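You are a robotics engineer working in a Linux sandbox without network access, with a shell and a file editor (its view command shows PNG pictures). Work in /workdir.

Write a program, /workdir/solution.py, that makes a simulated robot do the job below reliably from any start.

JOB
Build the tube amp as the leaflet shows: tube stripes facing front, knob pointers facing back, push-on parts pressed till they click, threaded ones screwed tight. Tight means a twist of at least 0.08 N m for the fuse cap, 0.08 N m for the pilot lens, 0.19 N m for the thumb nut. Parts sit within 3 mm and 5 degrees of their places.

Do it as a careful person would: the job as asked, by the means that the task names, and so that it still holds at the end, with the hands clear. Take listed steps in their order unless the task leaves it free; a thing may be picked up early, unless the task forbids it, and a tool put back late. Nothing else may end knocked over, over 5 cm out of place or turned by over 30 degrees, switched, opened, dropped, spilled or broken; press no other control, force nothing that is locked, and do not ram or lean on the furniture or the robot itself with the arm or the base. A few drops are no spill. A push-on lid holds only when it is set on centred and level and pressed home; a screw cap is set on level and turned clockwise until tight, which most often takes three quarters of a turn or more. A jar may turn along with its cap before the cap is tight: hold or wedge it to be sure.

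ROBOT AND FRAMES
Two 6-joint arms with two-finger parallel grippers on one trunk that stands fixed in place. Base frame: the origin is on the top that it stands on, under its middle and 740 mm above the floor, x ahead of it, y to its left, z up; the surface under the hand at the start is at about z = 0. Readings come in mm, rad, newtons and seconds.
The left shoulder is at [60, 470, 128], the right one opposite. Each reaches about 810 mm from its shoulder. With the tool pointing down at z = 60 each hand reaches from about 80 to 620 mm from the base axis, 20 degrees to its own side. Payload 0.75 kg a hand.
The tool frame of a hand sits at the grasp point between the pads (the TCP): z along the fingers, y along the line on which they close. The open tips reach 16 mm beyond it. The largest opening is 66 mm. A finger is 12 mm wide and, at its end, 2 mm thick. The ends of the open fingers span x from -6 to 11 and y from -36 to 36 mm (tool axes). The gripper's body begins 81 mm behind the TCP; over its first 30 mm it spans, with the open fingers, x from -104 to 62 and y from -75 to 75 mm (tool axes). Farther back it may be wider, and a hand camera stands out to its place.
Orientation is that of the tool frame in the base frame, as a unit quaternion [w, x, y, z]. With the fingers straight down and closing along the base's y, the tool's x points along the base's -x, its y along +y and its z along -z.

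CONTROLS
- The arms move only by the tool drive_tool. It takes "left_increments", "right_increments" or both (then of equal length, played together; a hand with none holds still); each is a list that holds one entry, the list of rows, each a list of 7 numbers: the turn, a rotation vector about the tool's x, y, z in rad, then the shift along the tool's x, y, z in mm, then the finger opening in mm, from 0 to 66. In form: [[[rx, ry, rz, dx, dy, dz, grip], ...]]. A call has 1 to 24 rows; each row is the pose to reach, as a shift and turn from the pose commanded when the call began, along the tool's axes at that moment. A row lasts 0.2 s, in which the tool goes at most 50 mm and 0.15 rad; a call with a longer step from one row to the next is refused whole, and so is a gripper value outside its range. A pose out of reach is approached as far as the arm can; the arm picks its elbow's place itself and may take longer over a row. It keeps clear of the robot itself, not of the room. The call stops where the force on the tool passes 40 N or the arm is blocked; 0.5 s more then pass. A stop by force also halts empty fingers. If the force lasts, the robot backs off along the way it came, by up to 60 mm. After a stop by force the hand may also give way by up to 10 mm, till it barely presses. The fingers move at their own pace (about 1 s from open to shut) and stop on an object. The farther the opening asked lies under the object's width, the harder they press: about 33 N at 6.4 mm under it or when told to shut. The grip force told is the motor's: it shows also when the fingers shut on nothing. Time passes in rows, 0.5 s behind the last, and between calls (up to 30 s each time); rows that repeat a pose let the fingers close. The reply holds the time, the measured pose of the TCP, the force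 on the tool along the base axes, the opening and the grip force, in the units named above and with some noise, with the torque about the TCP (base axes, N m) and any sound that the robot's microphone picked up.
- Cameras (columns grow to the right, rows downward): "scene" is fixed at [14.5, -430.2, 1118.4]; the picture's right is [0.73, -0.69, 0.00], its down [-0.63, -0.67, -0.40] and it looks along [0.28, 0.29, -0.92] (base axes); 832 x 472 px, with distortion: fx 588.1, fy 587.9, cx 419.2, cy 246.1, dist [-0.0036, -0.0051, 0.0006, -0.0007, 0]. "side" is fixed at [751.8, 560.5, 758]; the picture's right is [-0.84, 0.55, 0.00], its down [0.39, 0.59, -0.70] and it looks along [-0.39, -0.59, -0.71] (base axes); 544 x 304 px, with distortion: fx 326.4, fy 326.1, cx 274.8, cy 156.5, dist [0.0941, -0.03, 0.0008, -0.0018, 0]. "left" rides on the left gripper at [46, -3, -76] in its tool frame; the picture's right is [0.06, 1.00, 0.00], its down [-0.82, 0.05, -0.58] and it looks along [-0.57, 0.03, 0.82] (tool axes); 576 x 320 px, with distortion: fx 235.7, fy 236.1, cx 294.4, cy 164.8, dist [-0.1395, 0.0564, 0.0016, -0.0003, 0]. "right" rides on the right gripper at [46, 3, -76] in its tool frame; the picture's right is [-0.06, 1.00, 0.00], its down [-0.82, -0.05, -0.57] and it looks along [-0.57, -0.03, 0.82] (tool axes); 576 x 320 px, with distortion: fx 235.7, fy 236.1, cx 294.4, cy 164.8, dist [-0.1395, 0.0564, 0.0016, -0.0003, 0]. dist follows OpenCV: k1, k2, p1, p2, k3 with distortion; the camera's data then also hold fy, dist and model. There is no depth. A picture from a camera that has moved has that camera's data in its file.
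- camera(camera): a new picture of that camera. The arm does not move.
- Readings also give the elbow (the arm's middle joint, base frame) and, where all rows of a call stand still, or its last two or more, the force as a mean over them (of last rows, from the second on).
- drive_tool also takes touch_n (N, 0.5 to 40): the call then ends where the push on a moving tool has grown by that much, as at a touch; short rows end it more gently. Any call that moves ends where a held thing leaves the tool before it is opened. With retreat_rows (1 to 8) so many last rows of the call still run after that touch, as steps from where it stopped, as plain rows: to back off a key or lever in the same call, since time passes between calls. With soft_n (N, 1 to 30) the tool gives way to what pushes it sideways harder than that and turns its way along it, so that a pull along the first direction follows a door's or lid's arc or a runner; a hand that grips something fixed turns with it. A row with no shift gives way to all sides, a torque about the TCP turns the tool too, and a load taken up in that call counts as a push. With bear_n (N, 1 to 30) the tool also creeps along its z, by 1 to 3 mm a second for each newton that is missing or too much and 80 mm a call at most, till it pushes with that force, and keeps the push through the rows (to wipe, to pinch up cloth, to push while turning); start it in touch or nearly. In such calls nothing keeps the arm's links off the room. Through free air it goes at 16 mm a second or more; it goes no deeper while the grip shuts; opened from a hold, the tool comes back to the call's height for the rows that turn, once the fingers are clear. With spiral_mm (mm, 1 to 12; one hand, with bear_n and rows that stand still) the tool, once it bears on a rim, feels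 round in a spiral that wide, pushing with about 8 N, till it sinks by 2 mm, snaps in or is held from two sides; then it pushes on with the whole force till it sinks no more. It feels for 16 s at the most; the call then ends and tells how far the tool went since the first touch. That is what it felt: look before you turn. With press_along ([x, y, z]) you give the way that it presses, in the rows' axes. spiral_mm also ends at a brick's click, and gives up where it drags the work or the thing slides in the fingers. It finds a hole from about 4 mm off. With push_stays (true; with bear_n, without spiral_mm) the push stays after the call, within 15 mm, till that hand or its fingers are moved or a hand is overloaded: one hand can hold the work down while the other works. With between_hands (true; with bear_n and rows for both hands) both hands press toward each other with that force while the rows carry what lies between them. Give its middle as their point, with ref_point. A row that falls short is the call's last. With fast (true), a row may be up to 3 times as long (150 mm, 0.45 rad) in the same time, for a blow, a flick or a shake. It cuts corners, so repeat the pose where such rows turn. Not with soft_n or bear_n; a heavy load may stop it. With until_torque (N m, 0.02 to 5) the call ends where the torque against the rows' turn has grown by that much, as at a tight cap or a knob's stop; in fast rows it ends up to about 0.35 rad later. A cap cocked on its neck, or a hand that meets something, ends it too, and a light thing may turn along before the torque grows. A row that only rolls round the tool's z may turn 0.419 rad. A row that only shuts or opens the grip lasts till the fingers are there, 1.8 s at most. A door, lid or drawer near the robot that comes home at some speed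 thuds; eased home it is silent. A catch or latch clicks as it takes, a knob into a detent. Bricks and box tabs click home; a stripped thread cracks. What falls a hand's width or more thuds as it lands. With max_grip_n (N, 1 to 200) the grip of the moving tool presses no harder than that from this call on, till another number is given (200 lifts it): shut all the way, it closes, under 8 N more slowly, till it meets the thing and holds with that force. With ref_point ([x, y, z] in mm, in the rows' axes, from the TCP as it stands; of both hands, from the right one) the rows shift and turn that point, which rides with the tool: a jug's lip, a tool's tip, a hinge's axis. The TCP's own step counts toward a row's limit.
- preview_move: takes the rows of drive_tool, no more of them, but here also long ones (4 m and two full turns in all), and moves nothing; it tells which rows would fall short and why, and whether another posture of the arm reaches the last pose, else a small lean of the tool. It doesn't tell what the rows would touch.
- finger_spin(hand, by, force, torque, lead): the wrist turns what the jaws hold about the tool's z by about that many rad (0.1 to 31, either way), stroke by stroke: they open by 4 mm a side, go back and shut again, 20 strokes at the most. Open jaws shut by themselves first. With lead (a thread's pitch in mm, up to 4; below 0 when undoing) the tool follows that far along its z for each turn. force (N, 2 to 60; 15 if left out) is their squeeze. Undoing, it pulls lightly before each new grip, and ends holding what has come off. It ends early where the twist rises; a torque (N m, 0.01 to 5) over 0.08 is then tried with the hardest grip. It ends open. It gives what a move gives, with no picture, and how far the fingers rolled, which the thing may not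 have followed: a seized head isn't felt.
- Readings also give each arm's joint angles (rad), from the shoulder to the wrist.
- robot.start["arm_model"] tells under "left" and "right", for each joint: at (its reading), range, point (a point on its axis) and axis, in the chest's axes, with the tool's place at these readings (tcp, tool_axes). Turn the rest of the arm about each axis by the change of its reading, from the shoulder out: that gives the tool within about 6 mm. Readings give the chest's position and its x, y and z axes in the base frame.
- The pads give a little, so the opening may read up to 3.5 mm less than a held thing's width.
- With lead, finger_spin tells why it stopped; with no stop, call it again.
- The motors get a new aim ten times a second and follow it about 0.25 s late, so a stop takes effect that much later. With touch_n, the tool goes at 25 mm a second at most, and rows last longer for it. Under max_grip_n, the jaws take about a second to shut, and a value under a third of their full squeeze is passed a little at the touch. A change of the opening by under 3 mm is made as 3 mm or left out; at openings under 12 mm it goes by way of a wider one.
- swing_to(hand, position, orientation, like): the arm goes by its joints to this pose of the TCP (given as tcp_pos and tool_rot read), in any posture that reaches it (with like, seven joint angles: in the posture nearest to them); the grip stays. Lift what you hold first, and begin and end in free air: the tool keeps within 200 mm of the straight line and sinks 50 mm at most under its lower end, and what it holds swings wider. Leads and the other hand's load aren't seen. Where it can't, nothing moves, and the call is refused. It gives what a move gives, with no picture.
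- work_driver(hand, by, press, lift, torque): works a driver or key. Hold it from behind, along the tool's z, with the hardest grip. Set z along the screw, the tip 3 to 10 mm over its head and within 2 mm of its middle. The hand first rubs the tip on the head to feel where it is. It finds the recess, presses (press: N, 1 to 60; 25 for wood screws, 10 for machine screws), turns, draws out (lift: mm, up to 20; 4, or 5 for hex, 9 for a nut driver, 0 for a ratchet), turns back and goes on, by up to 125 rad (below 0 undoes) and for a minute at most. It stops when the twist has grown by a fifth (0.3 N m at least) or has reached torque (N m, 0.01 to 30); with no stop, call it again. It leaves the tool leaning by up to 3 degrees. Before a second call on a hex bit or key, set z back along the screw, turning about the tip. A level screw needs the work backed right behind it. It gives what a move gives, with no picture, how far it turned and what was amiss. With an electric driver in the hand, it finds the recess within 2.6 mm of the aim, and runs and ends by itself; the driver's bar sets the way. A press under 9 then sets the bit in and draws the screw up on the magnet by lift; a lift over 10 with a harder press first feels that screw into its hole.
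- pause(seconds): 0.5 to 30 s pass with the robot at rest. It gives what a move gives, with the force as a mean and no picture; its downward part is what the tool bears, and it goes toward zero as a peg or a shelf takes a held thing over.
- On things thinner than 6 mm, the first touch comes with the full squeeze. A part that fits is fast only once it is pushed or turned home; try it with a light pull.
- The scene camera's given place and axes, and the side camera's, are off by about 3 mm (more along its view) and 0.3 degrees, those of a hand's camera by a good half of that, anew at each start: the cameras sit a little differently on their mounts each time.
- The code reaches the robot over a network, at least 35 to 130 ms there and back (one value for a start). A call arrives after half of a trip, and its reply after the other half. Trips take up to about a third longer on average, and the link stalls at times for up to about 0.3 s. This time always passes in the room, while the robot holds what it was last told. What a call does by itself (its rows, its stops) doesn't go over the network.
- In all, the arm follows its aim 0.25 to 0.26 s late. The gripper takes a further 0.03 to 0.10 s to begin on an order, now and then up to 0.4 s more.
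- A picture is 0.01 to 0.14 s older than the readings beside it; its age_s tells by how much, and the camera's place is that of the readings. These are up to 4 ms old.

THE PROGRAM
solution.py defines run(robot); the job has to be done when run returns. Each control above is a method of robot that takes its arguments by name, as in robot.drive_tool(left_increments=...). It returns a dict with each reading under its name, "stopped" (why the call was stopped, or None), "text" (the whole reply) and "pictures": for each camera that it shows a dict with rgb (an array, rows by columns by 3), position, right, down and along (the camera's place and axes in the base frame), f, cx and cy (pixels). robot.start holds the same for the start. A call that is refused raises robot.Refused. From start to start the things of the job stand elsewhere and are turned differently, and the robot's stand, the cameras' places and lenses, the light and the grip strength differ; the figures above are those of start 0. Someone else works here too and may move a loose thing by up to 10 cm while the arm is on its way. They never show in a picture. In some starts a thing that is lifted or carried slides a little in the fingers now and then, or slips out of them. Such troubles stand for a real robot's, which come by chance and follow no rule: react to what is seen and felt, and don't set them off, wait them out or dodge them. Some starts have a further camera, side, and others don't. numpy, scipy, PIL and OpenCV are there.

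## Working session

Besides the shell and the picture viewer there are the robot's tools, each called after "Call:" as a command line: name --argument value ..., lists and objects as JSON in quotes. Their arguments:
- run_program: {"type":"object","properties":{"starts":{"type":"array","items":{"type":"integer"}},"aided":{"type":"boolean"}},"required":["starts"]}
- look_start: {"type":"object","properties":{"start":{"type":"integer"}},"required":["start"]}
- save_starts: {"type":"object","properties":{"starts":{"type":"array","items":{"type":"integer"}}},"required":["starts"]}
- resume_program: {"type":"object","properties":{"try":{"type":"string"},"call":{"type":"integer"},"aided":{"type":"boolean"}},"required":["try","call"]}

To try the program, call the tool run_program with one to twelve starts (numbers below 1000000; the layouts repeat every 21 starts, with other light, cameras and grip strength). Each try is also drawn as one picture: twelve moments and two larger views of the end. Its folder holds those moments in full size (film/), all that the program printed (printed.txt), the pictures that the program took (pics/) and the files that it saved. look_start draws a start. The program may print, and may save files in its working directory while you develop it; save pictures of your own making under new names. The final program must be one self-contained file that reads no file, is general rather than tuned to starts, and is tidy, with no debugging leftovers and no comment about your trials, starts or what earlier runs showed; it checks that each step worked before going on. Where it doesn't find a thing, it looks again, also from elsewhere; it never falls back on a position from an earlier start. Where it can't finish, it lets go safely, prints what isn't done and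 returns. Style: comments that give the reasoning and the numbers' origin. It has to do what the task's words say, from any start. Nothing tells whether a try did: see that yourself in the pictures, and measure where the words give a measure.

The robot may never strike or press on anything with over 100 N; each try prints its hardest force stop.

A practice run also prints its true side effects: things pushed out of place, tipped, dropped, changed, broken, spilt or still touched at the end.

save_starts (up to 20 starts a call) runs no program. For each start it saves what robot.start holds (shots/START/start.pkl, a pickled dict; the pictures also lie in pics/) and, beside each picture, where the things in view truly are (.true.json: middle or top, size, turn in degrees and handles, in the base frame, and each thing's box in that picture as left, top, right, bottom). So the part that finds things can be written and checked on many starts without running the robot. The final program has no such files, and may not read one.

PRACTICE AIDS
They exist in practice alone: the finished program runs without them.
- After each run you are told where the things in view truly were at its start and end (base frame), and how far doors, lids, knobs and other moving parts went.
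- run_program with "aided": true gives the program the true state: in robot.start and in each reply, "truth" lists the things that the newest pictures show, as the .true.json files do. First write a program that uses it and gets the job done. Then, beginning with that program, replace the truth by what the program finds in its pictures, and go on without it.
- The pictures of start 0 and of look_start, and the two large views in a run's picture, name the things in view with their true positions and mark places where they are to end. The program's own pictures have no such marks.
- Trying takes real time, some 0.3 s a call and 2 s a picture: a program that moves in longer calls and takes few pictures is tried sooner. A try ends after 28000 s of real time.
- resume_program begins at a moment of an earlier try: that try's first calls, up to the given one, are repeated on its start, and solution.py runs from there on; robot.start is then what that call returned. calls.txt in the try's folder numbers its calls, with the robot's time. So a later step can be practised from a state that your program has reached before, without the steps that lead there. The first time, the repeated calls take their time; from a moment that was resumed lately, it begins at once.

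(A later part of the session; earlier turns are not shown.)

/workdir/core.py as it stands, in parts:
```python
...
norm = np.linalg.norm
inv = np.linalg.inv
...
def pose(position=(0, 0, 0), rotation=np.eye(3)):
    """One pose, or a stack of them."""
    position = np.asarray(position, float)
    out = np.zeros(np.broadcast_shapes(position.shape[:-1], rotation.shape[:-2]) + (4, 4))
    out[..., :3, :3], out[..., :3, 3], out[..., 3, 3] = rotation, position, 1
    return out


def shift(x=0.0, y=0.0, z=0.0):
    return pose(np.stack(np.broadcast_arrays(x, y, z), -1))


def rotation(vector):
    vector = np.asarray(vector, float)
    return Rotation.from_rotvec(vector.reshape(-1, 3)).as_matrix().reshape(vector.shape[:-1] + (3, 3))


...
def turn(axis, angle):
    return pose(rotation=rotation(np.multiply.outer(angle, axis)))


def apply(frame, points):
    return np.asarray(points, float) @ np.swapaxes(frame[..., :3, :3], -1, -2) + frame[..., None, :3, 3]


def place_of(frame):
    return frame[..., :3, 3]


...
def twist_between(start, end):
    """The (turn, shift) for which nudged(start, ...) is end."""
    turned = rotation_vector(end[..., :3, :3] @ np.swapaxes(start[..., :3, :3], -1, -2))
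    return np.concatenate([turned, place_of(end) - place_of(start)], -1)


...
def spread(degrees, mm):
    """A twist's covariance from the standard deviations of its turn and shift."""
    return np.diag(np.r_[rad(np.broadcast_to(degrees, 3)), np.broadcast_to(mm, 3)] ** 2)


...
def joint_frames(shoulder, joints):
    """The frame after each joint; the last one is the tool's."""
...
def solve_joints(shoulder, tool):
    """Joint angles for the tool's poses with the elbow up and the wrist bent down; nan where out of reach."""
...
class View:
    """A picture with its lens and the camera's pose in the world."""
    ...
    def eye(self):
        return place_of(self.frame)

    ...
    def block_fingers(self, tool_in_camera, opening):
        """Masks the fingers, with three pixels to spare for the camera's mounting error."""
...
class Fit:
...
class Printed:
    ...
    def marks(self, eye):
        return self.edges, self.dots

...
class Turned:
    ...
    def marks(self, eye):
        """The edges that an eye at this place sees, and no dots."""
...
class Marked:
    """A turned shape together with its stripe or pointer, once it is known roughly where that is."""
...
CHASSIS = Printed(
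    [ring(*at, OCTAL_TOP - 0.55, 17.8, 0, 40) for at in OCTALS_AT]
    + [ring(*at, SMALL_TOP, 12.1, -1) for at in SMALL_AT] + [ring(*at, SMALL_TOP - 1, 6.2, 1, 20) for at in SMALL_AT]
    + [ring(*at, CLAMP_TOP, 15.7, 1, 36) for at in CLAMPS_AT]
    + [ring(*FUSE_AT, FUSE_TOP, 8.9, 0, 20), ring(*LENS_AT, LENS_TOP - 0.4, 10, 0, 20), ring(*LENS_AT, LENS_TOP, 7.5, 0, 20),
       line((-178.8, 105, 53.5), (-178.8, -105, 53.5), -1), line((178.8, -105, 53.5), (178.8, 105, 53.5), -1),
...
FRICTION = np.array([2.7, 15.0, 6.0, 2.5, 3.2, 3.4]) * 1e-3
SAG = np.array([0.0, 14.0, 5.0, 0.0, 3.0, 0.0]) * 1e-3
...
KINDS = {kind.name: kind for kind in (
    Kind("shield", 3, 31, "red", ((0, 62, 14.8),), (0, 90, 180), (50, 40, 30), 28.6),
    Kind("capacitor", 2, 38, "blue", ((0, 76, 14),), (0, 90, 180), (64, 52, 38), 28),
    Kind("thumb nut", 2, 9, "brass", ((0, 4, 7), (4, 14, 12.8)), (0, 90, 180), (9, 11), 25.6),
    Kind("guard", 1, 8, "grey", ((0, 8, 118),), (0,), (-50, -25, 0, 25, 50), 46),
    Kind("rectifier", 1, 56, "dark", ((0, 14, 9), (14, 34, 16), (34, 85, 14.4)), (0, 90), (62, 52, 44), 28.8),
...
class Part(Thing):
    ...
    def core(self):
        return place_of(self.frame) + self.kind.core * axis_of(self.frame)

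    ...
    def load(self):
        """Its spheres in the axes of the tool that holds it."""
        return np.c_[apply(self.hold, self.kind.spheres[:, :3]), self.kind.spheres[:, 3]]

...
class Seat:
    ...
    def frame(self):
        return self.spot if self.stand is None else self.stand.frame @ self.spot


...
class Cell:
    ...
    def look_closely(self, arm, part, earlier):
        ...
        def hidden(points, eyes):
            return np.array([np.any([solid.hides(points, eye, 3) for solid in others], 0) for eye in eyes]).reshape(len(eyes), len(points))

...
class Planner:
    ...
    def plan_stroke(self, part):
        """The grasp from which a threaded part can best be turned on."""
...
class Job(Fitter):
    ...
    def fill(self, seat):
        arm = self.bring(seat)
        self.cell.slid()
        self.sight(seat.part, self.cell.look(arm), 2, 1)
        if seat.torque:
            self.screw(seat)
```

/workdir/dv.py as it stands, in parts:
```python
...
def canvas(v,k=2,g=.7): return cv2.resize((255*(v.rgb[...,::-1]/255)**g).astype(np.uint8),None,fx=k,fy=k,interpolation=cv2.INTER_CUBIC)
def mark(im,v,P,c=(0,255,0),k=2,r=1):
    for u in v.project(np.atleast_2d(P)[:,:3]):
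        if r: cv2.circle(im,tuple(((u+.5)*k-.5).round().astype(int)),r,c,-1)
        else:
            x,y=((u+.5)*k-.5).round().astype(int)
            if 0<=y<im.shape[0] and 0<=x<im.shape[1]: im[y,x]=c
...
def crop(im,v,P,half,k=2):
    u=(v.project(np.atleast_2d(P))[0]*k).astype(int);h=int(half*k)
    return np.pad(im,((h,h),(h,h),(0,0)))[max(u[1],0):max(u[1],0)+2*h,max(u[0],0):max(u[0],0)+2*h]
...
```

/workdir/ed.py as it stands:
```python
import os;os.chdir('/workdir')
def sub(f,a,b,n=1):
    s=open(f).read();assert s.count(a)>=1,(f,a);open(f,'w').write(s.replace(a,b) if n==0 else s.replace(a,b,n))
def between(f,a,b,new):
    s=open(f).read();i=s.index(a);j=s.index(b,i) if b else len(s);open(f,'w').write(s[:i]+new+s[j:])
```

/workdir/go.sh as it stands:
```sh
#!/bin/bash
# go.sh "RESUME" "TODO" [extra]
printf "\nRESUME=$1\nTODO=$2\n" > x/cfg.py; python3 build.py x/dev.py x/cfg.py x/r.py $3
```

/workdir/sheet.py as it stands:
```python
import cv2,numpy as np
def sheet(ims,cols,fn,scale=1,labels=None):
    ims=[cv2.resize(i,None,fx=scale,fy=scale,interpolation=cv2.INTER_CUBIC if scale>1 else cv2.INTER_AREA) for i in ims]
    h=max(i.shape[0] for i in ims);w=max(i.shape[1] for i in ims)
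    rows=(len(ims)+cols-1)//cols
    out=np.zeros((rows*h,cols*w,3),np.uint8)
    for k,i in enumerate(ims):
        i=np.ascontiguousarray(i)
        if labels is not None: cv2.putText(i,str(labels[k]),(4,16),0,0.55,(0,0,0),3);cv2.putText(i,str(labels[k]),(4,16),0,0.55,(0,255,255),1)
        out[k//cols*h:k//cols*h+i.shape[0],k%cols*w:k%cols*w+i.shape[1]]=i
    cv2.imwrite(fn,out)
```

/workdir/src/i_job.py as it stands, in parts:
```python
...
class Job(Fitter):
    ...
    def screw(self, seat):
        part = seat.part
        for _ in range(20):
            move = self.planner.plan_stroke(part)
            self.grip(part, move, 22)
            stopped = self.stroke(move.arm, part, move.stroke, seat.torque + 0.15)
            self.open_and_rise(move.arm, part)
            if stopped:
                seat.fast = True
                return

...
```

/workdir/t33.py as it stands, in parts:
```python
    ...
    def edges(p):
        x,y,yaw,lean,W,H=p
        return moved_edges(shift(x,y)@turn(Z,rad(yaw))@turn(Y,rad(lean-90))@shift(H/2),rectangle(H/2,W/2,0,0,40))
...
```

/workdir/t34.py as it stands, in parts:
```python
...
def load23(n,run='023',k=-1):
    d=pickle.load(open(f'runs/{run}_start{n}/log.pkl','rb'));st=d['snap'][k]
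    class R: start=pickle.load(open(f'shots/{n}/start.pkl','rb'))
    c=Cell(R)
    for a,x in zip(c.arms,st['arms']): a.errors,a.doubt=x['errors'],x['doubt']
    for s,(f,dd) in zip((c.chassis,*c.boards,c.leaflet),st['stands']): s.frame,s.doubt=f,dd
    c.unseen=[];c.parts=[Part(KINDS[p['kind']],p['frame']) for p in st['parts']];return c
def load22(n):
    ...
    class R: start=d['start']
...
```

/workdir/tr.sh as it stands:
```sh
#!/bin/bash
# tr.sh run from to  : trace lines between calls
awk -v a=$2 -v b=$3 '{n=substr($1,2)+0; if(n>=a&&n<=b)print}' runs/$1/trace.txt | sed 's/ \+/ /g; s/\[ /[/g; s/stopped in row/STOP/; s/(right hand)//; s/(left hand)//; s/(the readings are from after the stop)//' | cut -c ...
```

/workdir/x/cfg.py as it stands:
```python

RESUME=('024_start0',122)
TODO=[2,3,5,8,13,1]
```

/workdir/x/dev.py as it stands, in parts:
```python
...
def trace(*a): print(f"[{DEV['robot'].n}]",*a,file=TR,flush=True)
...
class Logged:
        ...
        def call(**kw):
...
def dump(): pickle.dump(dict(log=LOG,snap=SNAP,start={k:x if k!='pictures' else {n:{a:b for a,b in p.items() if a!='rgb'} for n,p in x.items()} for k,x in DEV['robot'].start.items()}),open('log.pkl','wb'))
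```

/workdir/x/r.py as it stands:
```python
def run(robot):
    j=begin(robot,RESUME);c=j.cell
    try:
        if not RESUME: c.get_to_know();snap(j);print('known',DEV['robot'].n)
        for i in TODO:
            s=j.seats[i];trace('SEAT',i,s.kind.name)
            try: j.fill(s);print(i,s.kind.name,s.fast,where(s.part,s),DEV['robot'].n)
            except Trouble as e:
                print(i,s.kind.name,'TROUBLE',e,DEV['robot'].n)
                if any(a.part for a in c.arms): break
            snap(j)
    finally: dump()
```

```bash
cd /workdir; python3 - <<'E'
from ed import *
sub('src/f_cell.py',"for eye in eyes]).reshape(len(eyes), len(points))","for eye in eyes], bool).reshape(len(eyes), len(points))")
E
cat > fake.py <<'E'
# kinematic dry run of the whole job on surveyed layouts: catches crashes, reach and route failures
import sys,time,pickle,traceback,core
from core import *
import t34
class Fake:
    def __init__(s,n,c):
        s.start=pickle.load(open(f'shots/{n}/start.pkl','rb'));s.n=0;s.pics=0;s.rows=0;s.r=dict(s.start);s.cmd={};s.strokes=0
    def sync(s,a):
        q=s.cmd[a.side]+SAG;q=q-np.clip(q-s.q[a.side],-FRICTION,FRICTION);s.q[a.side]=q;T=joint_frames(a.shoulder,q)[-1]
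        s.r[a.side+'_tcp_pos']=place_of(T);x=Rotation.from_matrix(T[:3,:3]).as_quat();s.r[a.side+'_tool_rot']=[x[3],*x[:3]]
    def drive_tool(s,**k):
        s.n+=1;h='left' if 'left_increments' in k else 'right';a=s.job.cell.arms[h=='right'];R=np.array(k[h+'_increments'][0]);s.rows+=len(R);assert 1<=len(R)<=24
        P=np.concatenate([[np.eye(4)],pose(R[:,3:6],rotation(R[:,:3]))]);d=twist_between(P[:-1],P[1:]);assert norm(d[:,:3],axis=1).max()<=.15 and norm(d[:,3:],axis=1).max()<=50
        s.cmd[h]=solve_joints(a.shoulder,joint_frames(a.shoulder,s.cmd[h])[-1]@P[-1]);assert np.isfinite(s.cmd[h]).all()
        fr=[f.name for f in traceback.extract_stack()];s.r['stopped']=None;s.r['text']=''
        if 'stroke' in fr and 'until_torque' in k:
            s.strokes+=1
            if s.strokes%3==0: s.r['stopped']='torque';s.cmd[h]=s.q[h]
        if 'press' in fr: s.r['text']='heard: snap'
        elif not(k.get('until_torque') and s.r['stopped']): s.sync(a)
        s.r[h+'_width']=R[-1,6] if R[-1,6]>0 else s.kind.width-1
        return dict(s.r)
    def pause(s,seconds): return dict(s.r)
    def camera(s,camera):
        s.pics+=1;p=dict(s.start['pictures'][camera])
        if camera!='scene':
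            a=s.job.cell.arms[camera=='right'];T=joint_frames(a.shoulder,s.q[camera])[-1]@a.nominal_mount;p.update(position=place_of(T),right=T[:3,0],down=T[:3,1],along=T[:3,2])
        return dict(pictures={camera:p})
def fake(n):
    c=t34.load23(n,k=0) if n in(0,5,8,10) else t34.load22(n);r=Fake(n,c);j=Job(r);r.job=j;e=j.cell;e.unseen=[];e.parts=c.parts
    for a,b in zip(e.arms,c.arms): a.errors=b.errors;a.doubt=a.doubt*1e-4
    for a,b in zip((e.chassis,*e.boards,e.leaflet),(c.chassis,*c.boards,c.leaflet)): a.frame=b.frame;a.doubt=spread(.1,.3)
    r.cmd={a.side:a.command for a in e.arms};r.q={a.side:a.joints for a in e.arms};return j,r
core.fit=lambda view,shape,prior,cov,solids=():Fit(prior,np.eye(6),100,.9)
core.seek=lambda kind,views,places,weights,solids,guesses,random:[(.7,g) for g in guesses]
def fm(p,views,solids):
    if not p.__dict__.get('spun'): p.spun=True;p.frame=p.frame@turn(Z,np.random.uniform(0,7))
    p.shape=Marked(p.kind.shape);return .7
Part.find_mark=fm
if __name__=='__main__':
  for n in map(int,sys.argv[1:]):
    j,r=fake(n);t=time.process_time();out=[]
    for i,s in enumerate(j.seats):
        r.kind=s.kind;r.strokes=0
        try: j.fill(s)
        except Trouble as e:
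            out.append(f'{i}:{e} [{">".join(f.name for f in traceback.extract_tb(e.__traceback__)[2:])}]')
            for a in j.cell.arms:
                if a.part: p=a.part;a.part=p.hold=None;p.frame=s.frame;p.seat=s
    print(n,f'{time.process_time()-t:.0f}s calls {r.n} rows {r.rows} pics {r.pics}',*out,sep='\n   ',flush=True)
E
./go.sh "('024_start0',122)" "[2,3,5,8,13,1]"; (timeout 500 python3 fake.py 6 12 > v/o1.txt 2>&1 &) ; timeout 500 python3 fake.py 0 5; cat v/o1.txt
```

```text
1890 lines
0
   33s calls 420 rows 3400 pics 120
   1:no arm can turn the pilot lens [screw>plan_stroke]
   17:no arm can turn the thumb nut [screw>plan_stroke]
   18:no arm can turn the thumb nut [screw>plan_stroke]
5
   39s calls 441 rows 3558 pics 124
   1:no arm can turn the pilot lens [screw>plan_stroke]
   17:no arm can turn the thumb nut [screw>plan_stroke]
   18:no arm can turn the thumb nut [screw>plan_stroke]
6
   38s calls 475 rows 3922 pics 127
   10:the fingers find no room at the shield [bring>plan]
```

Call:
resume_program --try "024_start0" --call 122 --aided true

```text
start 0: the program crashed; ended at 281 s after 5 calls; force stops 0; side effects: none; picture: runs/026_start0/film.png
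truly, at the start (base frame, mm): amp chassis middle [307.0, -47.0, 90.0], turned 5.0 degrees; tube guard middle [351.0, -458.0, 24.0], turned -1.0 degrees; small tube middle [244.0, 307.0, 38.0], turned -90.0 degrees; tube shield middle [435.0, 213.0, 23.0], turned -47.0 degrees; small tube middle [244.0, 245.0, 38.0], turned -90.0 degrees; tube shield middle [427.0, 325.0, 23.0], turned 166.0 degrees; small tube middle [244.0, 183.0, 38.0], turned -90.0 degrees; tube shield middle [372.0, 183.0, 39.0], turned -90.0 degrees; power tube middle [308.0, 245.0, 56.0], turned -65.0 degrees; power tube middle [308.0, 183.0, 56.0], turned -125.0 degrees; rectifier tube middle [308.0, 307.0, 52.0], turned -75.0 degrees; filter capacitor middle [398.0, 279.0, 22.0], turned 79.0 degrees; filter capacitor middle [432.0, 157.0, 22.0], turned 144.0 degrees; amp knob middle [257.0, -329.0, 17.0], turned -141.0 degrees; amp knob middle [317.0, -330.0, 17.0], turned -61.0 degrees; amp knob middle [377.0, -330.0, 17.0], turned -21.0 degrees
truly, at the end (base frame, mm): amp chassis middle [307.0, -47.0, 90.0], turned 5.0 degrees; tube guard middle [351.0, -458.0, 24.0], turned -1.0 degrees; small tube middle [244.0, 307.0, 38.0], turned -90.0 degrees; tube shield middle [435.0, 213.0, 23.0], turned -47.0 degrees; small tube middle [244.0, 245.0, 38.0], turned -90.0 degrees; tube shield middle [427.0, 325.0, 23.0], turned 166.0 degrees; small tube middle [244.0, 183.0, 38.0], turned -90.0 degrees; tube shield middle [372.0, 183.0, 39.0], turned -90.0 degrees; power tube middle [308.0, 245.0, 56.0], turned -65.0 degrees; power tube middle [308.0, 183.0, 56.0], turned -125.0 degrees; rectifier tube middle [308.0, 307.0, 52.0], turned -75.0 degrees; filter capacitor middle [398.0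, 279.0, 22.0], turned 79.0 degrees; filter capacitor middle [432.0, 157.0, 22.0], turned 144.0 degrees; amp knob middle [257.0, -329.0, 17.0], turned -141.0 degrees; amp knob middle [317.0, -330.0, 17.0], turned -61.0 degrees; amp knob middle [377.0, -330.0, 17.0], turned -21.0 degrees
Traceback (most recent call last):
  File "solution.py", line 1885, in run
    try: j.fill(s);print(i,s.kind.name,s.fast,where(s.part,s),DEV['robot'].n)
         ~~~~~~^^^
  File "solution.py", line 1769, in fill
    arm = self.bring(seat)
  File "solution.py", line 1741, in bring
    self.cell.inspect(part)
    ~~~~~~~~~~~~~~~~~^^^^^^
  File "solution.py", line 1844, in wrapped
    trace(name.upper(),after(self,r,*a,**k));return r
                       ~~~~~^^^^^^^^^^^^^^^
  File "solution.py", line 1847, in <lambda>
    wrap_method(Cell,'inspect',lambda c,r,p:f"{describe(p)} {[np.round(np.array(x,float)*100).tolist() for x in p.log]} {truth_of(p)}")
                                                                                                                         ~~~~~~~~^^^
  File "solution.py", line 1871, in truth_of
    t=ts[0];return f"TRUE-est {t['centre']-mid} tilt {t['tilt']}/{np.degrees(angle_between(axis_of(f),Z)):.0f}"+(f" yaw {np.degrees(wrap(rad(t['yaw'])-yaw_of(f))):.0f}" if p.marked or not p.kind.round else '')
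                                                                                                                                                                            ^^^^^^^^
AttributeError: 'Part' object has no attribute 'marked'
```

```bash
cd /workdir; python3 - <<'E'
from ed import *
sub('x/dev.py',"if p.marked or not","if p.kind.marked or not")
sub('x/dev.py',"        trace(name.upper(),after(self,r,*a,**k));return r","        try: trace(name.upper(),after(self,r,*a,**k))\n        except Exception as e: trace('devbug',repr(e))\n        return r")
sub('x/r.py',"    finally: dump()","    except Exception as e: print('CRASH',repr(e),[(f.name,f.lineno) for f in traceback.extract_tb(e.__traceback__)][-4:])\n    finally: dump()")
sub('src/i_job.py',"""            move = self.planner.plan_stroke(part)
""","""            part.frame = seat.frame @ shift(z=np.clip(place_of(part.frame - seat.frame)[2], 0, seat.play))
            move = self.planner.plan_stroke(part)
""")
E
./go.sh "('024_start0',122)" "[2,3,5,8,13,1]"
```

```text
1894 lines
```

Call:
resume_program --try "024_start0" --call 122 --aided true

```text
start 0: the program ran to its end; ended at 525 s after 141 calls; force stops 0; side effects: amp shield2 is still touched; picture: runs/027_start0/film.png
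truly, at the start (base frame, mm): amp chassis middle [307.0, -47.0, 90.0], turned 5.0 degrees; tube guard middle [351.0, -458.0, 24.0], turned -1.0 degrees; small tube middle [244.0, 307.0, 38.0], turned -90.0 degrees; tube shield middle [435.0, 213.0, 23.0], turned -47.0 degrees; small tube middle [244.0, 245.0, 38.0], turned -90.0 degrees; tube shield middle [427.0, 325.0, 23.0], turned 166.0 degrees; small tube middle [244.0, 183.0, 38.0], turned -90.0 degrees; tube shield middle [372.0, 183.0, 39.0], turned -90.0 degrees; power tube middle [308.0, 245.0, 56.0], turned -65.0 degrees; power tube middle [308.0, 183.0, 56.0], turned -125.0 degrees; rectifier tube middle [308.0, 307.0, 52.0], turned -75.0 degrees; filter capacitor middle [398.0, 279.0, 22.0], turned 79.0 degrees; filter capacitor middle [432.0, 157.0, 22.0], turned 144.0 degrees; amp knob middle [257.0, -329.0, 17.0], turned -141.0 degrees; amp knob middle [317.0, -330.0, 17.0], turned -61.0 degrees; amp knob middle [377.0, -330.0, 17.0], turned -21.0 degrees
truly, at the end (base frame, mm): amp chassis middle [307.0, -47.0, 90.0], turned 5.0 degrees; tube guard middle [351.0, -458.0, 24.0], turned -1.0 degrees; small tube middle [244.0, 308.0, 38.0], turned -90.0 degrees; tube shield middle [434.0, 214.0, 23.0], turned -47.0 degrees; small tube middle [209.0, -116.0, 86.0], turned 177.0 degrees; tube shield middle [427.0, 325.0, 23.0], turned 165.0 degrees; small tube middle [243.0, 184.0, 38.0], turned -90.0 degrees; tube shield middle [209.0, -115.0, 145.0], turned -7.0 degrees; power tube middle [307.0, 246.0, 56.0], turned -65.0 degrees; power tube middle [307.0, 184.0, 56.0], turned -125.0 degrees; rectifier tube middle [308.0, 308.0, 52.0], turned -75.0 degrees; filter capacitor middle [398.0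, 279.0, 22.0], turned 79.0 degrees; filter capacitor middle [432.0, 157.0, 22.0], turned 145.0 degrees; amp knob middle [386.0, -112.0, 68.0], turned 8.0 degrees; amp knob middle [348.0, -116.0, 68.0], turned 5.0 degrees; amp knob middle [377.0, -330.0, 17.0], turned -21.0 degrees
2 knob True rel[-0.1 -0.  -1.1] tilt0.6 yaw0 161
3 knob True rel[ 0.1  0.1 -0.7] tilt0.2 yaw0 186
5 small tube True rel[ 0.1  0.  -1.1] tilt1.5 yaw-100 213
8 shield TROUBLE the shield does not go into its place 263
```

```bash
cd /workdir; ./tr.sh 027_start0 123 161 150; echo; ./tr.sh 027_start0 196 250 150 | grep -v look
```

```text
[123] r begin 0 {'seconds': 0.5} t271 p[196.8 -564.9 301.6] w66.0 F[5. -2.5 3.6] Tz0.01/-0.02 
[123] SEAT 2 knob
[124] r look_from_best>travel 17 t276 p[-8.1 -299.8 75. ] w66.0 F[1.2 -0.6 4.6] Tz-0.02/0.09 
[125] look r tracked
[126] r look_from_best>travel 15 t281 p[1.8 -261.8 66.1] w66.0 F[-7.7 -5.8 0.4] Tz0.03/-0.01 
[127] look r 
[127] INSPECT knob@[319. -326. 19.] ax[0. 0. 100.] [200.0, 69.0, 49.0, [90.0, 93.0], 82.0] TRUE-est [1.3 -1.7 0. ] tilt 0/0 yaw -2
[127] PLAN knob right cost 0.0 tilt 0/0 at [0. -0. 14.5] to seat stroke 0.7
[128] r grip>travel 20 t287 p[-13.7 -278.9 61.6] w31.0 F[7.2 4.2 -1. ] Tz-0.06/0.06 
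[129] r grip>travel 3 t288 p[-14.2 -279.9 58.6] w31.0 F[7.4 5. 0.6] Tz-0.01/0.01 
[130] look r 
[130] SIGHT True 0.92 moved [0.2 -0.2 -0.5 -0.3 -0.5 1.6] TRUE-est [1.6 -1.2 -1.6] tilt 0/0 yaw -1
[131] r grip>move_to 1 t289 p[-14.6 -281.9 51. ] w31.0 F[1.2 -0.3 4.4] Tz-0.03/0.03 
[132] r grip>move_to 4 t290 p[-15.6 -279.7 30.6] w31.0 F[1.2 -0.1 5.6] Tz0.03/-0.03 
[133] r grip>settle 2 t291 p[-13.5 -281.2 29.9] w31.0 F[-7.4 -3.4 -0.3] Tz-0.01/0.00 
[134] r grip>settle 2 t292 p[-14.3 -279.6 32.2] w31.0 F[8.6 3. -3.2] Tz0.03/-0.03 
[135] r grip>set_fingers 1 {'max_grip_n': 200} t293 p[-15. -280.1 32.4] w20.2 F[7.6 3.5 0.2] Tz0.01/-0.01 
[136] r pick>move_to 4 t295 p[-15.5 -281. 51.7] w20.2 F[0.5 0.7 -7. ] Tz-0.05/0.04 
[137] r set_in>travel 13 t298 p[32.7 -70.2 103.1] w20.2 F[-6.9 -9. -2.1] Tz0.05/-0.05 
[138] look r tracked
[138] SIGHT True 0.95 moved [0.5 -0.2 -0.4 -0.5 0. -2.1] TRUE-est [0.5 -1.4 0.7] tilt 0/0 yaw -1
[139] r set_in>settle 2 t299 p[33.9 -69.3 98.8] w20.2 F[0.8 0. 2.9] Tz0.02/-0.02 
[140] look r tracked
[140] SIGHT True 0.95 moved [-0. -0.2 -0.1 -0. 0.1 -0.5] TRUE-est [1.5 -1.2 1.4] tilt 0/0 yaw -0
[141] r set_in>settle 2 t300 p[32.1 -70.2 97.3] w20.2 F[-5.6 -6. -1.4] Tz-0.01/0.01 
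[142] r set_in>settle 2 t301 p[35. -67.4 100.9] w20.2 F[-0.9 0.4 -3.1] Tz-0.02/0.02 
[143] r set_in>settle 2 t302 p[33.6 -69.6 98.6] w20.2 F[7.7 9.6 0.3] Tz0.04/-0.04 
[144] r set_in>move_to 6 t304 p[34.6 -68.5 94. ] w20.2 F[1.5 1.2 8.2] Tz0.04/-0.03 
[145] r bring>set_in 6 t306 p[34.5 -68.4 94. ] w20.2 F[-5. -7.4 5.8] Tz-0.04/0.04 
[146] r set_in>move_to 2 t307 p[33.8 -68.4 97.2] w20.2 F[-0.1 -0.8 -5.5] Tz0.01/-0.01 
[147] r set_in>settle 2 t308 p[34.2 -68.7 101.1] w20.2 F[-0.2 1.4 -4.8] Tz0.02/-0.03 
[148] look r tracked
[148] SIGHT True 0.96 moved [-0.1 -0.1 0.1 -0.1 0. -0.2] TRUE-est [1.5 -1.1 1.5] tilt 0/0 yaw -0
[149] r set_in>settle 2 t309 p[32.7 -69.6 100.7] w20.2 F[4.7 6.3 -2.3] Tz-0.01/0.00 
[150] r set_in>settle 2 t310 p[35.1 -68.7 103.7] w20.2 F[-6.4 -6.3 -2.9] Tz-0.01/0.01 
[151] r set_in>settle 2 t311 p[34. -69.8 99.6] w20.2 F[2.5 1.3 4. ] Tz0.02/-0.01 
[152] r set_in>move_to 7 t313 p[32.9 -68.9 93.4] w20.2 F[1. 0.7 8.4] Tz0.03/-0.02 
[153] r set_in>move_to 4 t314 p[33.2 -69.1 93. ] w20.2 F[0.7 2.4 16. ] Tz-0.02/0.02 
[154] r bring>set_in 6 t316 p[33.7 -70.1 84.3] w20.2 F[-3.7 -4.6 5.5] Tz0.03/-0.03 
[155] r bring>press 5 t318 p[33.9 -69.6 84. ] w20.2 F[2.8 3.6 14.1] Tz-0.00/0.01 
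[156] r bring>press 11 t320 p[33.6 -69.8 83.9] w20.2 F[2. 2.2 18. ] Tz0.00/0.00 
[157] r bring>press 19 t325 p[33.1 -69.8 82.5] w20.2 F[-8.2 -11.4 24.1] Tz-0.02/0.01 heard: snap
[158] r bring>press 8 t327 p[33.2 -70. 82.8] w20.3 F[2.8 2.2 11. ] Tz0.03/-0.02 
[159] r open_and_rise>set_fingers 1 t328 p[34.6 -69.1 82.5] w31.3 F[4. 3.8 2.5] Tz0.01/0.00 
[160] r open_and_rise>move_to 4 t329 p[34.5 -69.9 96.5] w31.3 F[0.5 -0.3 -4.9] Tz-0.02/0.02 
[161] look r tracked
[161] SIGHT True 0.89 moved [-0.6 -0.6 0.5 -0.9 -0.4 1. ] rel[-0.1 -0. -1.1] tilt0.6 yaw0 TRUE-est [1.1 -1.3 1.1] tilt 0/1 yaw -0
[161] SEAT 3 knob

[196] SIGHT True 0.80 moved [-0.2 0.6 -0. 0.2 0. -0.9] TRUE-est [-0.7 -1.5 1.2] tilt 0/1
[197] l grip>move_to 1 t402 p[-35.9 295.5 88.8] w31.0 F[-0.7 -1.2 5.1] Tz-0.02/0.07 
[198] l grip>move_to 5 t404 p[-36.3 296.9 56.9] w31.0 F[0.8 -0.6 5. ] Tz-0.02/0.09 
[199] l grip>set_fingers 1 {'max_grip_n': 200} t405 p[-36.3 296.7 56.5] w19.6 F[-1.1 -0.7 9. ] Tz0.00/0.03 
[200] l pick>move_to 4 t406 p[-36.6 298.8 74.1] w19.6 F[0.2 -0.2 -6.9] Tz0.01/-0.08 
[201] l set_in>travel 20 t411 p[-109.4 -21.3 247.7] w19.6 F[-3.6 18.3 -8.6] Tz-0.04/0.05 
[202] l set_in>travel 7 t413 p[-104. -60.8 111.9] w19.6 F[6.7 -25.5 2.8] Tz0.06/-0.07 
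[203] SIGHT True 0.83 moved [0.8 0.7 -0.7 -0.2 1. 0.1] TRUE-est [0.3 -1.6 -0. ] tilt 2/3
[204] l set_in>settle 2 t414 p[-104.8 -60.4 116. ] w19.6 F[5.7 -25. 3.6] Tz-0.01/0.00 
[205] SIGHT True 0.80 moved [0. -0. -0.3 0.1 -0.1 -0.1] TRUE-est [-0.5 -0.6 -0.2] tilt 1/0
[206] l set_in>settle 2 t416 p[-104.7 -59.5 116.1] w19.6 F[3.3 -12.4 -1.4] Tz0.06/-0.08 
[207] l set_in>move_to 7 t418 p[-104.3 -59.8 111. ] w19.6 F[-0.8 8.8 -2.3] Tz0.01/-0.01 
[208] l bring>set_in 10 t420 p[-104.2 -60. 107.6] w19.6 F[1.8 -6.1 4. ] Tz-0.01/0.02 
[209] l bring>press 19 t424 p[-103.6 -61. 104.9] w19.6 F[2.9 -8.8 18.5] Tz-0.04/0.05 heard: snap
[210] l bring>press 16 t428 p[-103.3 -61. 105. ] w19.6 F[1.7 -0.2 -1.7] Tz0.05/-0.03 
[211] l open_and_rise>set_fingers 1 t429 p[-103.4 -61.1 105.1] w30.6 F[-0.2 -0.9 -0.3] Tz0.01/0.03 
[212] l open_and_rise>move_to 5 t431 p[-103.3 -60.6 144.1] w30.6 F[-4.5 21.1 -5.8] Tz-0.03/0.01 
[213] SIGHT True 0.68 moved [1.4 0.8 -0.1 -1.1 1. -0.2] rel[0.1 0. -1.1] tilt1.5 yaw-100 TRUE-est [-0. -0.6 1.1] tilt 0/2
[213] SEAT 8 shield
[219] INSPECT shield@[375. 187. 39.] ax[0. 0. 100.] [200.0, 71.0, 64.0, [99.0, 88.0], 100.0] TRUE-est [-0.5 -0.4 -0.1] tilt 0/0
[219] PLAN shield right cost 1.6 tilt 45/45 at [-0.6 -1.7 51.8] to seat stroke 1.2
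[220] l park>travel 20 t450 p[-22. 606.2 299.6] w30.6 F[7.3 2.5 5.8] Tz-0.07/0.05 
[221] l park>travel 4 t451 p[-62.2 610.8 303. ] w30.6 F[5.7 1.6 6.7] Tz-0.07/0.07 
[222] r grip>travel 20 t456 p[196.7 -315.2 305.2] w38.8 F[-11.3 -3.1 -6.6] Tz-0.01/0.02 
[223] r grip>travel 20 t460 p[84.5 219. 106.7] w38.8 F[1.9 2.9 2.8] Tz-0.04/0.05 
[224] r grip>travel 2 t461 p[83.6 218.2 95.2] w38.8 F[2.1 2.6 2.8] Tz0.00/0.02 
[225] SIGHT True 0.97 moved [-0.6 0.1 -0. -0.4 -0.4 -0.1] TRUE-est [-0.2 -0.4 -0. ] tilt 0/1
[226] r grip>move_to 1 t462 p[83. 218.6 82.9] w38.8 F[8.2 15.4 1.5] Tz0.04/0.04 
[227] r grip>move_to 4 t464 p[81.4 218.2 69.2] w38.8 F[2.2 4.4 3.3] Tz-0.06/0.05 
[228] r grip>settle 2 t464 p[81.1 218.8 64.2] w38.8 F[-5.9 -11.5 1.4] Tz-0.06/0.05 
[229] r grip>settle 2 t465 p[83.3 218.4 66.2] w38.8 F[-6.2 -13.7 -1.6] Tz0.00/-0.01 
[230] r grip>set_fingers 1 {'max_grip_n': 200} t466 p[83.1 218.6 66.4] w28.6 F[-5.5 -12.8 -0.7] Tz0.00/-0.03 
[231] r pick>move_to 4 t468 p[83.6 219.7 81.4] w28.6 F[-2.1 -5.7 -5.1] Tz0.03/-0.01 
[232] r set_in>travel 20 t472 p[-100.3 -64.7 191.6] w28.6 F[2.1 1.3 4.1] Tz0.02/0.18 
[233] SIGHT True 0.94 moved [-0.5 0.2 -0.1 0.6 -1.3 0.1] TRUE-est [-0. -1.3 -0.5] tilt 1/1
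[234] r set_in>settle 3 t474 p[-99.8 -60.2 175.8] w28.6 F[1.9 0.5 3.1] Tz0.03/0.19 
[235] SIGHT True 0.90 moved [0. 0. -0. 0.1 -0.1 0. ] TRUE-est [-0.3 -1.1 -0.7] tilt 0/0
[236] r set_in>settle 2 t475 p[-100.1 -62.3 174.3] w28.6 F[7.6 6.9 0.5] Tz0.02/0.11 
[237] r set_in>settle 2 t476 p[-99.8 -62. 174.3] w28.6 F[5.9 5.2 0.6] Tz0.06/0.15 
[238] r set_in>move_to 6 t478 p[-100.6 -60.9 168.1] w28.6 F[-0.3 -1.4 3.1] Tz0.01/0.19 
[239] r set_in>move_to 13 t481 p[-100.3 -60.8 123.7] w28.6 F[3.8 1.4 10. ] Tz0.10/0.23 
[240] r bring>set_in 6 t483 p[-100.4 -60.6 123.6] w28.6 F[4.9 1.1 15.7] Tz0.13/0.20 
[241] r set_in>move_to 14 t486 p[-99.8 -61.4 173.8] w28.6 F[0.2 0.8 -6.6] Tz0.02/-0.20 
[242] SIGHT True 0.90 moved [-0.2 -0.2 -0. 0.3 -0.3 0. ] TRUE-est [0.2 -1.4 0. ] tilt 1/0
[243] r set_in>settle 2 t487 p[-101. -61.1 175. ] w28.6 F[-7.1 -6.5 -2.5] Tz-0.01/-0.15 
[244] r set_in>move_to 6 t489 p[-100.7 -62. 167.9] w28.6 F[0.2 0.1 3.7] Tz0.02/0.16 
[245] r set_in>move_to 13 t492 p[-100.7 -60.9 123.6] w28.6 F[2.3 -2.3 9. ] Tz0.10/0.20 
[246] r bring>set_in 10 t495 p[-100.5 -60.7 123.4] w28.6 F[-0.9 -3.1 17.2] Tz0.07/0.20 
[247] r set_in>move_to 14 t498 p[-99.6 -60.6 172.1] w28.6 F[-0.7 0.1 -5.9] Tz0.02/-0.22 
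[248] r set_in>settle 2 t499 p[-100.3 -61.8 176.2] w28.6 F[2.5 4.1 -2.7] Tz0.02/-0.21 
[249] SIGHT True 0.95 moved [-0.1 -0.1 -0.4 0.1 -0.1 0. ] TRUE-est [-0.2 -1.3 -0.3] tilt 0/0
[250] r set_in>settle 2 t500 p[-100. -61.7 177.5] w28.6 F[-5.8 -4. -3.1] Tz-0.02/-0.16 
```

```bash
cd /workdir; ./tr.sh 027_start0 162 186 150 | grep -E "INSP|SIGHT|press"; cat > lv.py <<'E'
# lv.py run call [call...] : pictures of looks with the model drawn in
import sys,json,pickle
from dv import *
from sheet import sheet
from PIL import Image
def view_of(run,l):
    import glob
    for r in [run]+sys.argv[3:3]:
        fs=glob.glob(f"runs/{r}/pics/{l['call']-l.get('off',0):03d}_{l['side']}.png")
    pic=json.load(open(fs[0][:-3]+'json'));pic['rgb']=np.array(Image.open(fs[0]).convert('RGB'));v=View(pic,l['side']);v.frame=l['frame'];v.doubt=l['vdoubt'];v.rgb=pic['rgb'];return v
if __name__=='__main__':
    import os;print(sorted(os.listdir(f'runs/{sys.argv[1]}/pics'))[:14]);print(open('dv.py').read())
E
python3 lv.py 027_start0; cat runs/027_start0/pics/*left.json | head -c 600
```

```text
[165] INSPECT knob@[259. -326. 19.] ax[0. 0. 100.] [200.0, 70.0, 45.0, [91.0, 90.0], 82.0] TRUE-est [1.1 -1.4 -0.2] tilt 0/0 yaw 0
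[169] SIGHT True 0.96 moved [-1. 0. -0.9 -0.1 0.3 1. ] TRUE-est [1.3 -1.8 -1.2] tilt 0/1 yaw 1
[177] SIGHT True 0.91 moved [0.9 -0.8 -0.5 0.2 0.8 -1.1] TRUE-est [1.1 -1.3 0.3] tilt 1/1 yaw 2
[179] SIGHT True 0.94 moved [0.1 -0. -0.2 0.1 0.1 -0.4] TRUE-est [0.7 -1. 0.4] tilt 2/0 yaw 2
[182] r bring>press 19 t372 p[74.8 -71.1 82.5] w20.8 F[0.8 1.3 24.1] Tz-0.01/0.01 heard: snap
[183] r bring>press 8 t374 p[74.9 -71.2 82.8] w20.8 F[2.2 2.6 6.3] Tz0.00/0.00 
[186] SIGHT True 0.86 moved [-0. 0.2 0.3 -0.5 -0.1 0.1] rel[0.1 0.1 -0.7] tilt0.2 yaw0 TRUE-est [0. -0.7 0.7] tilt 0/0 yaw 3
['156_right.json', '156_right.png', '158_right.json', '158_right.png', '162_right.json', '162_right.png', '170_right.json', '170_right.png', '172_right.json', '172_right.png', '181_right.json', '181_right.png', '195_right.json', '195_right.png']
# offline drawing helpers
from core import *
import pickle,time,glob
from sheet import sheet
np.set_printoptions(precision=2,suppress=True,linewidth=170)
def _u(): pass
def canvas(v,k=2,g=.7): return cv2.resize((255*(v.rgb[...,::-1]/255)**g).astype(np.uint8),None,fx=k,fy=k,interpolation=cv2.INTER_CUBIC)
def mark(im,v,P,c=(0,255,0),k=2,r=1):
    for u in v.project(np.atleast_2d(P)[:,:3]):
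        if r: cv2.circle(im,tuple(((u+.5)*k-.5).round().astype(int)),r,c,-1)
        else:
            x,y=((u+.5)*k-.5).round().astype(int)
            if 0<=y<im.shape[0] and 0<=x<im.shape[1]: im[y,x]=c
def wire(s):
    h=s.half
    if s.round: P=np.vstack([ring(0,0,z,h[0],0,40)[:,:3] for z in(-h[2],h[2])])
    else:
        P=[]
        for a in range(3):
            for sg in itertools.product((-1,1),repeat=2):
                t=np.linspace(-1,1,int(h[a]/1.5)+2);P.append(np.insert(np.tile(sg,(len(t),1)).astype(float),a,t,1)*h)
        P=np.vstack(P)
    return apply(s.frame,P)
def crop(im,v,P,half,k=2):
    u=(v.project(np.atleast_2d(P))[0]*k).astype(int);h=int(half*k)
    return np.pad(im,((h,h),(h,h),(0,0)))[max(u[1],0):max(u[1],0)+2*h,max(u[0],0):max(u[0],0)+2*h]
def readpose(l,h):
    q=l[h+'_tool_rot'];return pose(l[h+'_tcp_pos'],Rotation.from_quat([*q[1:],q[0]]).as_matrix())

{"position": [158.4, 216.4, 155.0], "right": [-0.4118, 0.9024, -0.1264], "down": [0.4869, 0.3351, 0.8066], "along": [0.7703, 0.2706, -0.5774], "f": 235.7, "cx": 294.4, "cy": 164.8, "fy": 236.1, "dist": [-0.1395, 0.0564, 0.0016, -0.0003, 0], "model": "radial", "age_s": 0.035}{"position": [235.5, 322.2, 160.3], "right": [0.8859, -0.3408, 0.3147], "down": [-0.4581, -0.5363, 0.7089], "along": [-0.0727, -0.7722, -0.6312], "f": 235.7, "cx": 294.4, "cy": 164.8, "fy": 236.1, "dist": [-0.1395, 0.0564, 0.0016, -0.0003, 0], "model": "radial", "age_s": 0.04}{"position": [185.6, 208.5, 155.3], "right": [-0
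```

```bash
cd /workdir; cat > lv.py <<'E'
# lv.py run call [call...] : pictures of looks with the model drawn in
import sys,json,pickle,os
from dv import *
from sheet import sheet
from PIL import Image
def looks(run):
    d=pickle.load(open(f'runs/{run}/log.pkl','rb'));fs=[f for f in sorted(glob.glob(f'runs/{run}/pics/*.json'),key=lambda f:int(os.path.basename(f).split('_')[0])) if ('left' in f or 'right' in f) and '/000_' not in f and 'true' not in f]
    assert len(fs)>=len(d['log']),(len(fs),len(d['log']))
    for l,f in zip(d['log'],fs): l['file']=f
    return {l['call']:l for l in d['log']}
def view_of(l):
    pic=json.load(open(l['file']));pic['rgb']=np.array(Image.open(l['file'][:-4]+'png').convert('RGB'));v=View(pic,l['side']);a=l['arms'][l['side']=='right']
    v.frame=l['frame'];v.doubt=l['vdoubt'];v.rgb=pic['rgb'];v.block_fingers(inv(l['frame'])@l['tool'],l['width']);return v
def parts_of(l):
    out=[]
    for d in l['parts']:
        p=Part(KINDS[d['kind']],d['frame']);p.doubt=d['doubt'];p.hold=d['hold'];p.seat=d['seat'];out.append(p)
        if d['marked']: p.shape=Marked(p.kind.shape)
    return out
def draw(l,k=2,half=None,over=True):
    v=view_of(l);im=canvas(v,k);P=parts_of(l)
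    if over:
        for p in P:
            if norm(p.core-v.eye)<330: e,_=p.shape.marks(apply(inv(p.frame),[v.eye])[0]);mark(im,v,apply(p.frame,e[:,:3]),(0,255,0),k,r=0 if k<3 else 1)
        f=l['stands'][0][0];mark(im,v,apply(f,CHASSIS.edges[:,:3]),(0,255,255),k,r=0)
    if half: im=crop(im,v,l['tool'][:3,3]+10*l['tool'][:3,2] if not isinstance(half,tuple) else half[1],half if not isinstance(half,tuple) else half[0],k)
    return im
if __name__=='__main__':
    L=looks(sys.argv[1]);half=int(sys.argv[2]);cs=[int(a) for a in sys.argv[3:]];k=3 if half and half<70 else 2 if half else 1
    sheet([draw(L[c],k if half else 2,half) for c in cs],min(len(cs),4 if half else 2),'v/a.png',1 if half else .7,[str(c) for c in cs])
E
python3 lv.py 027_start0 60 169 177 179 186
```

```text
(no output)
```

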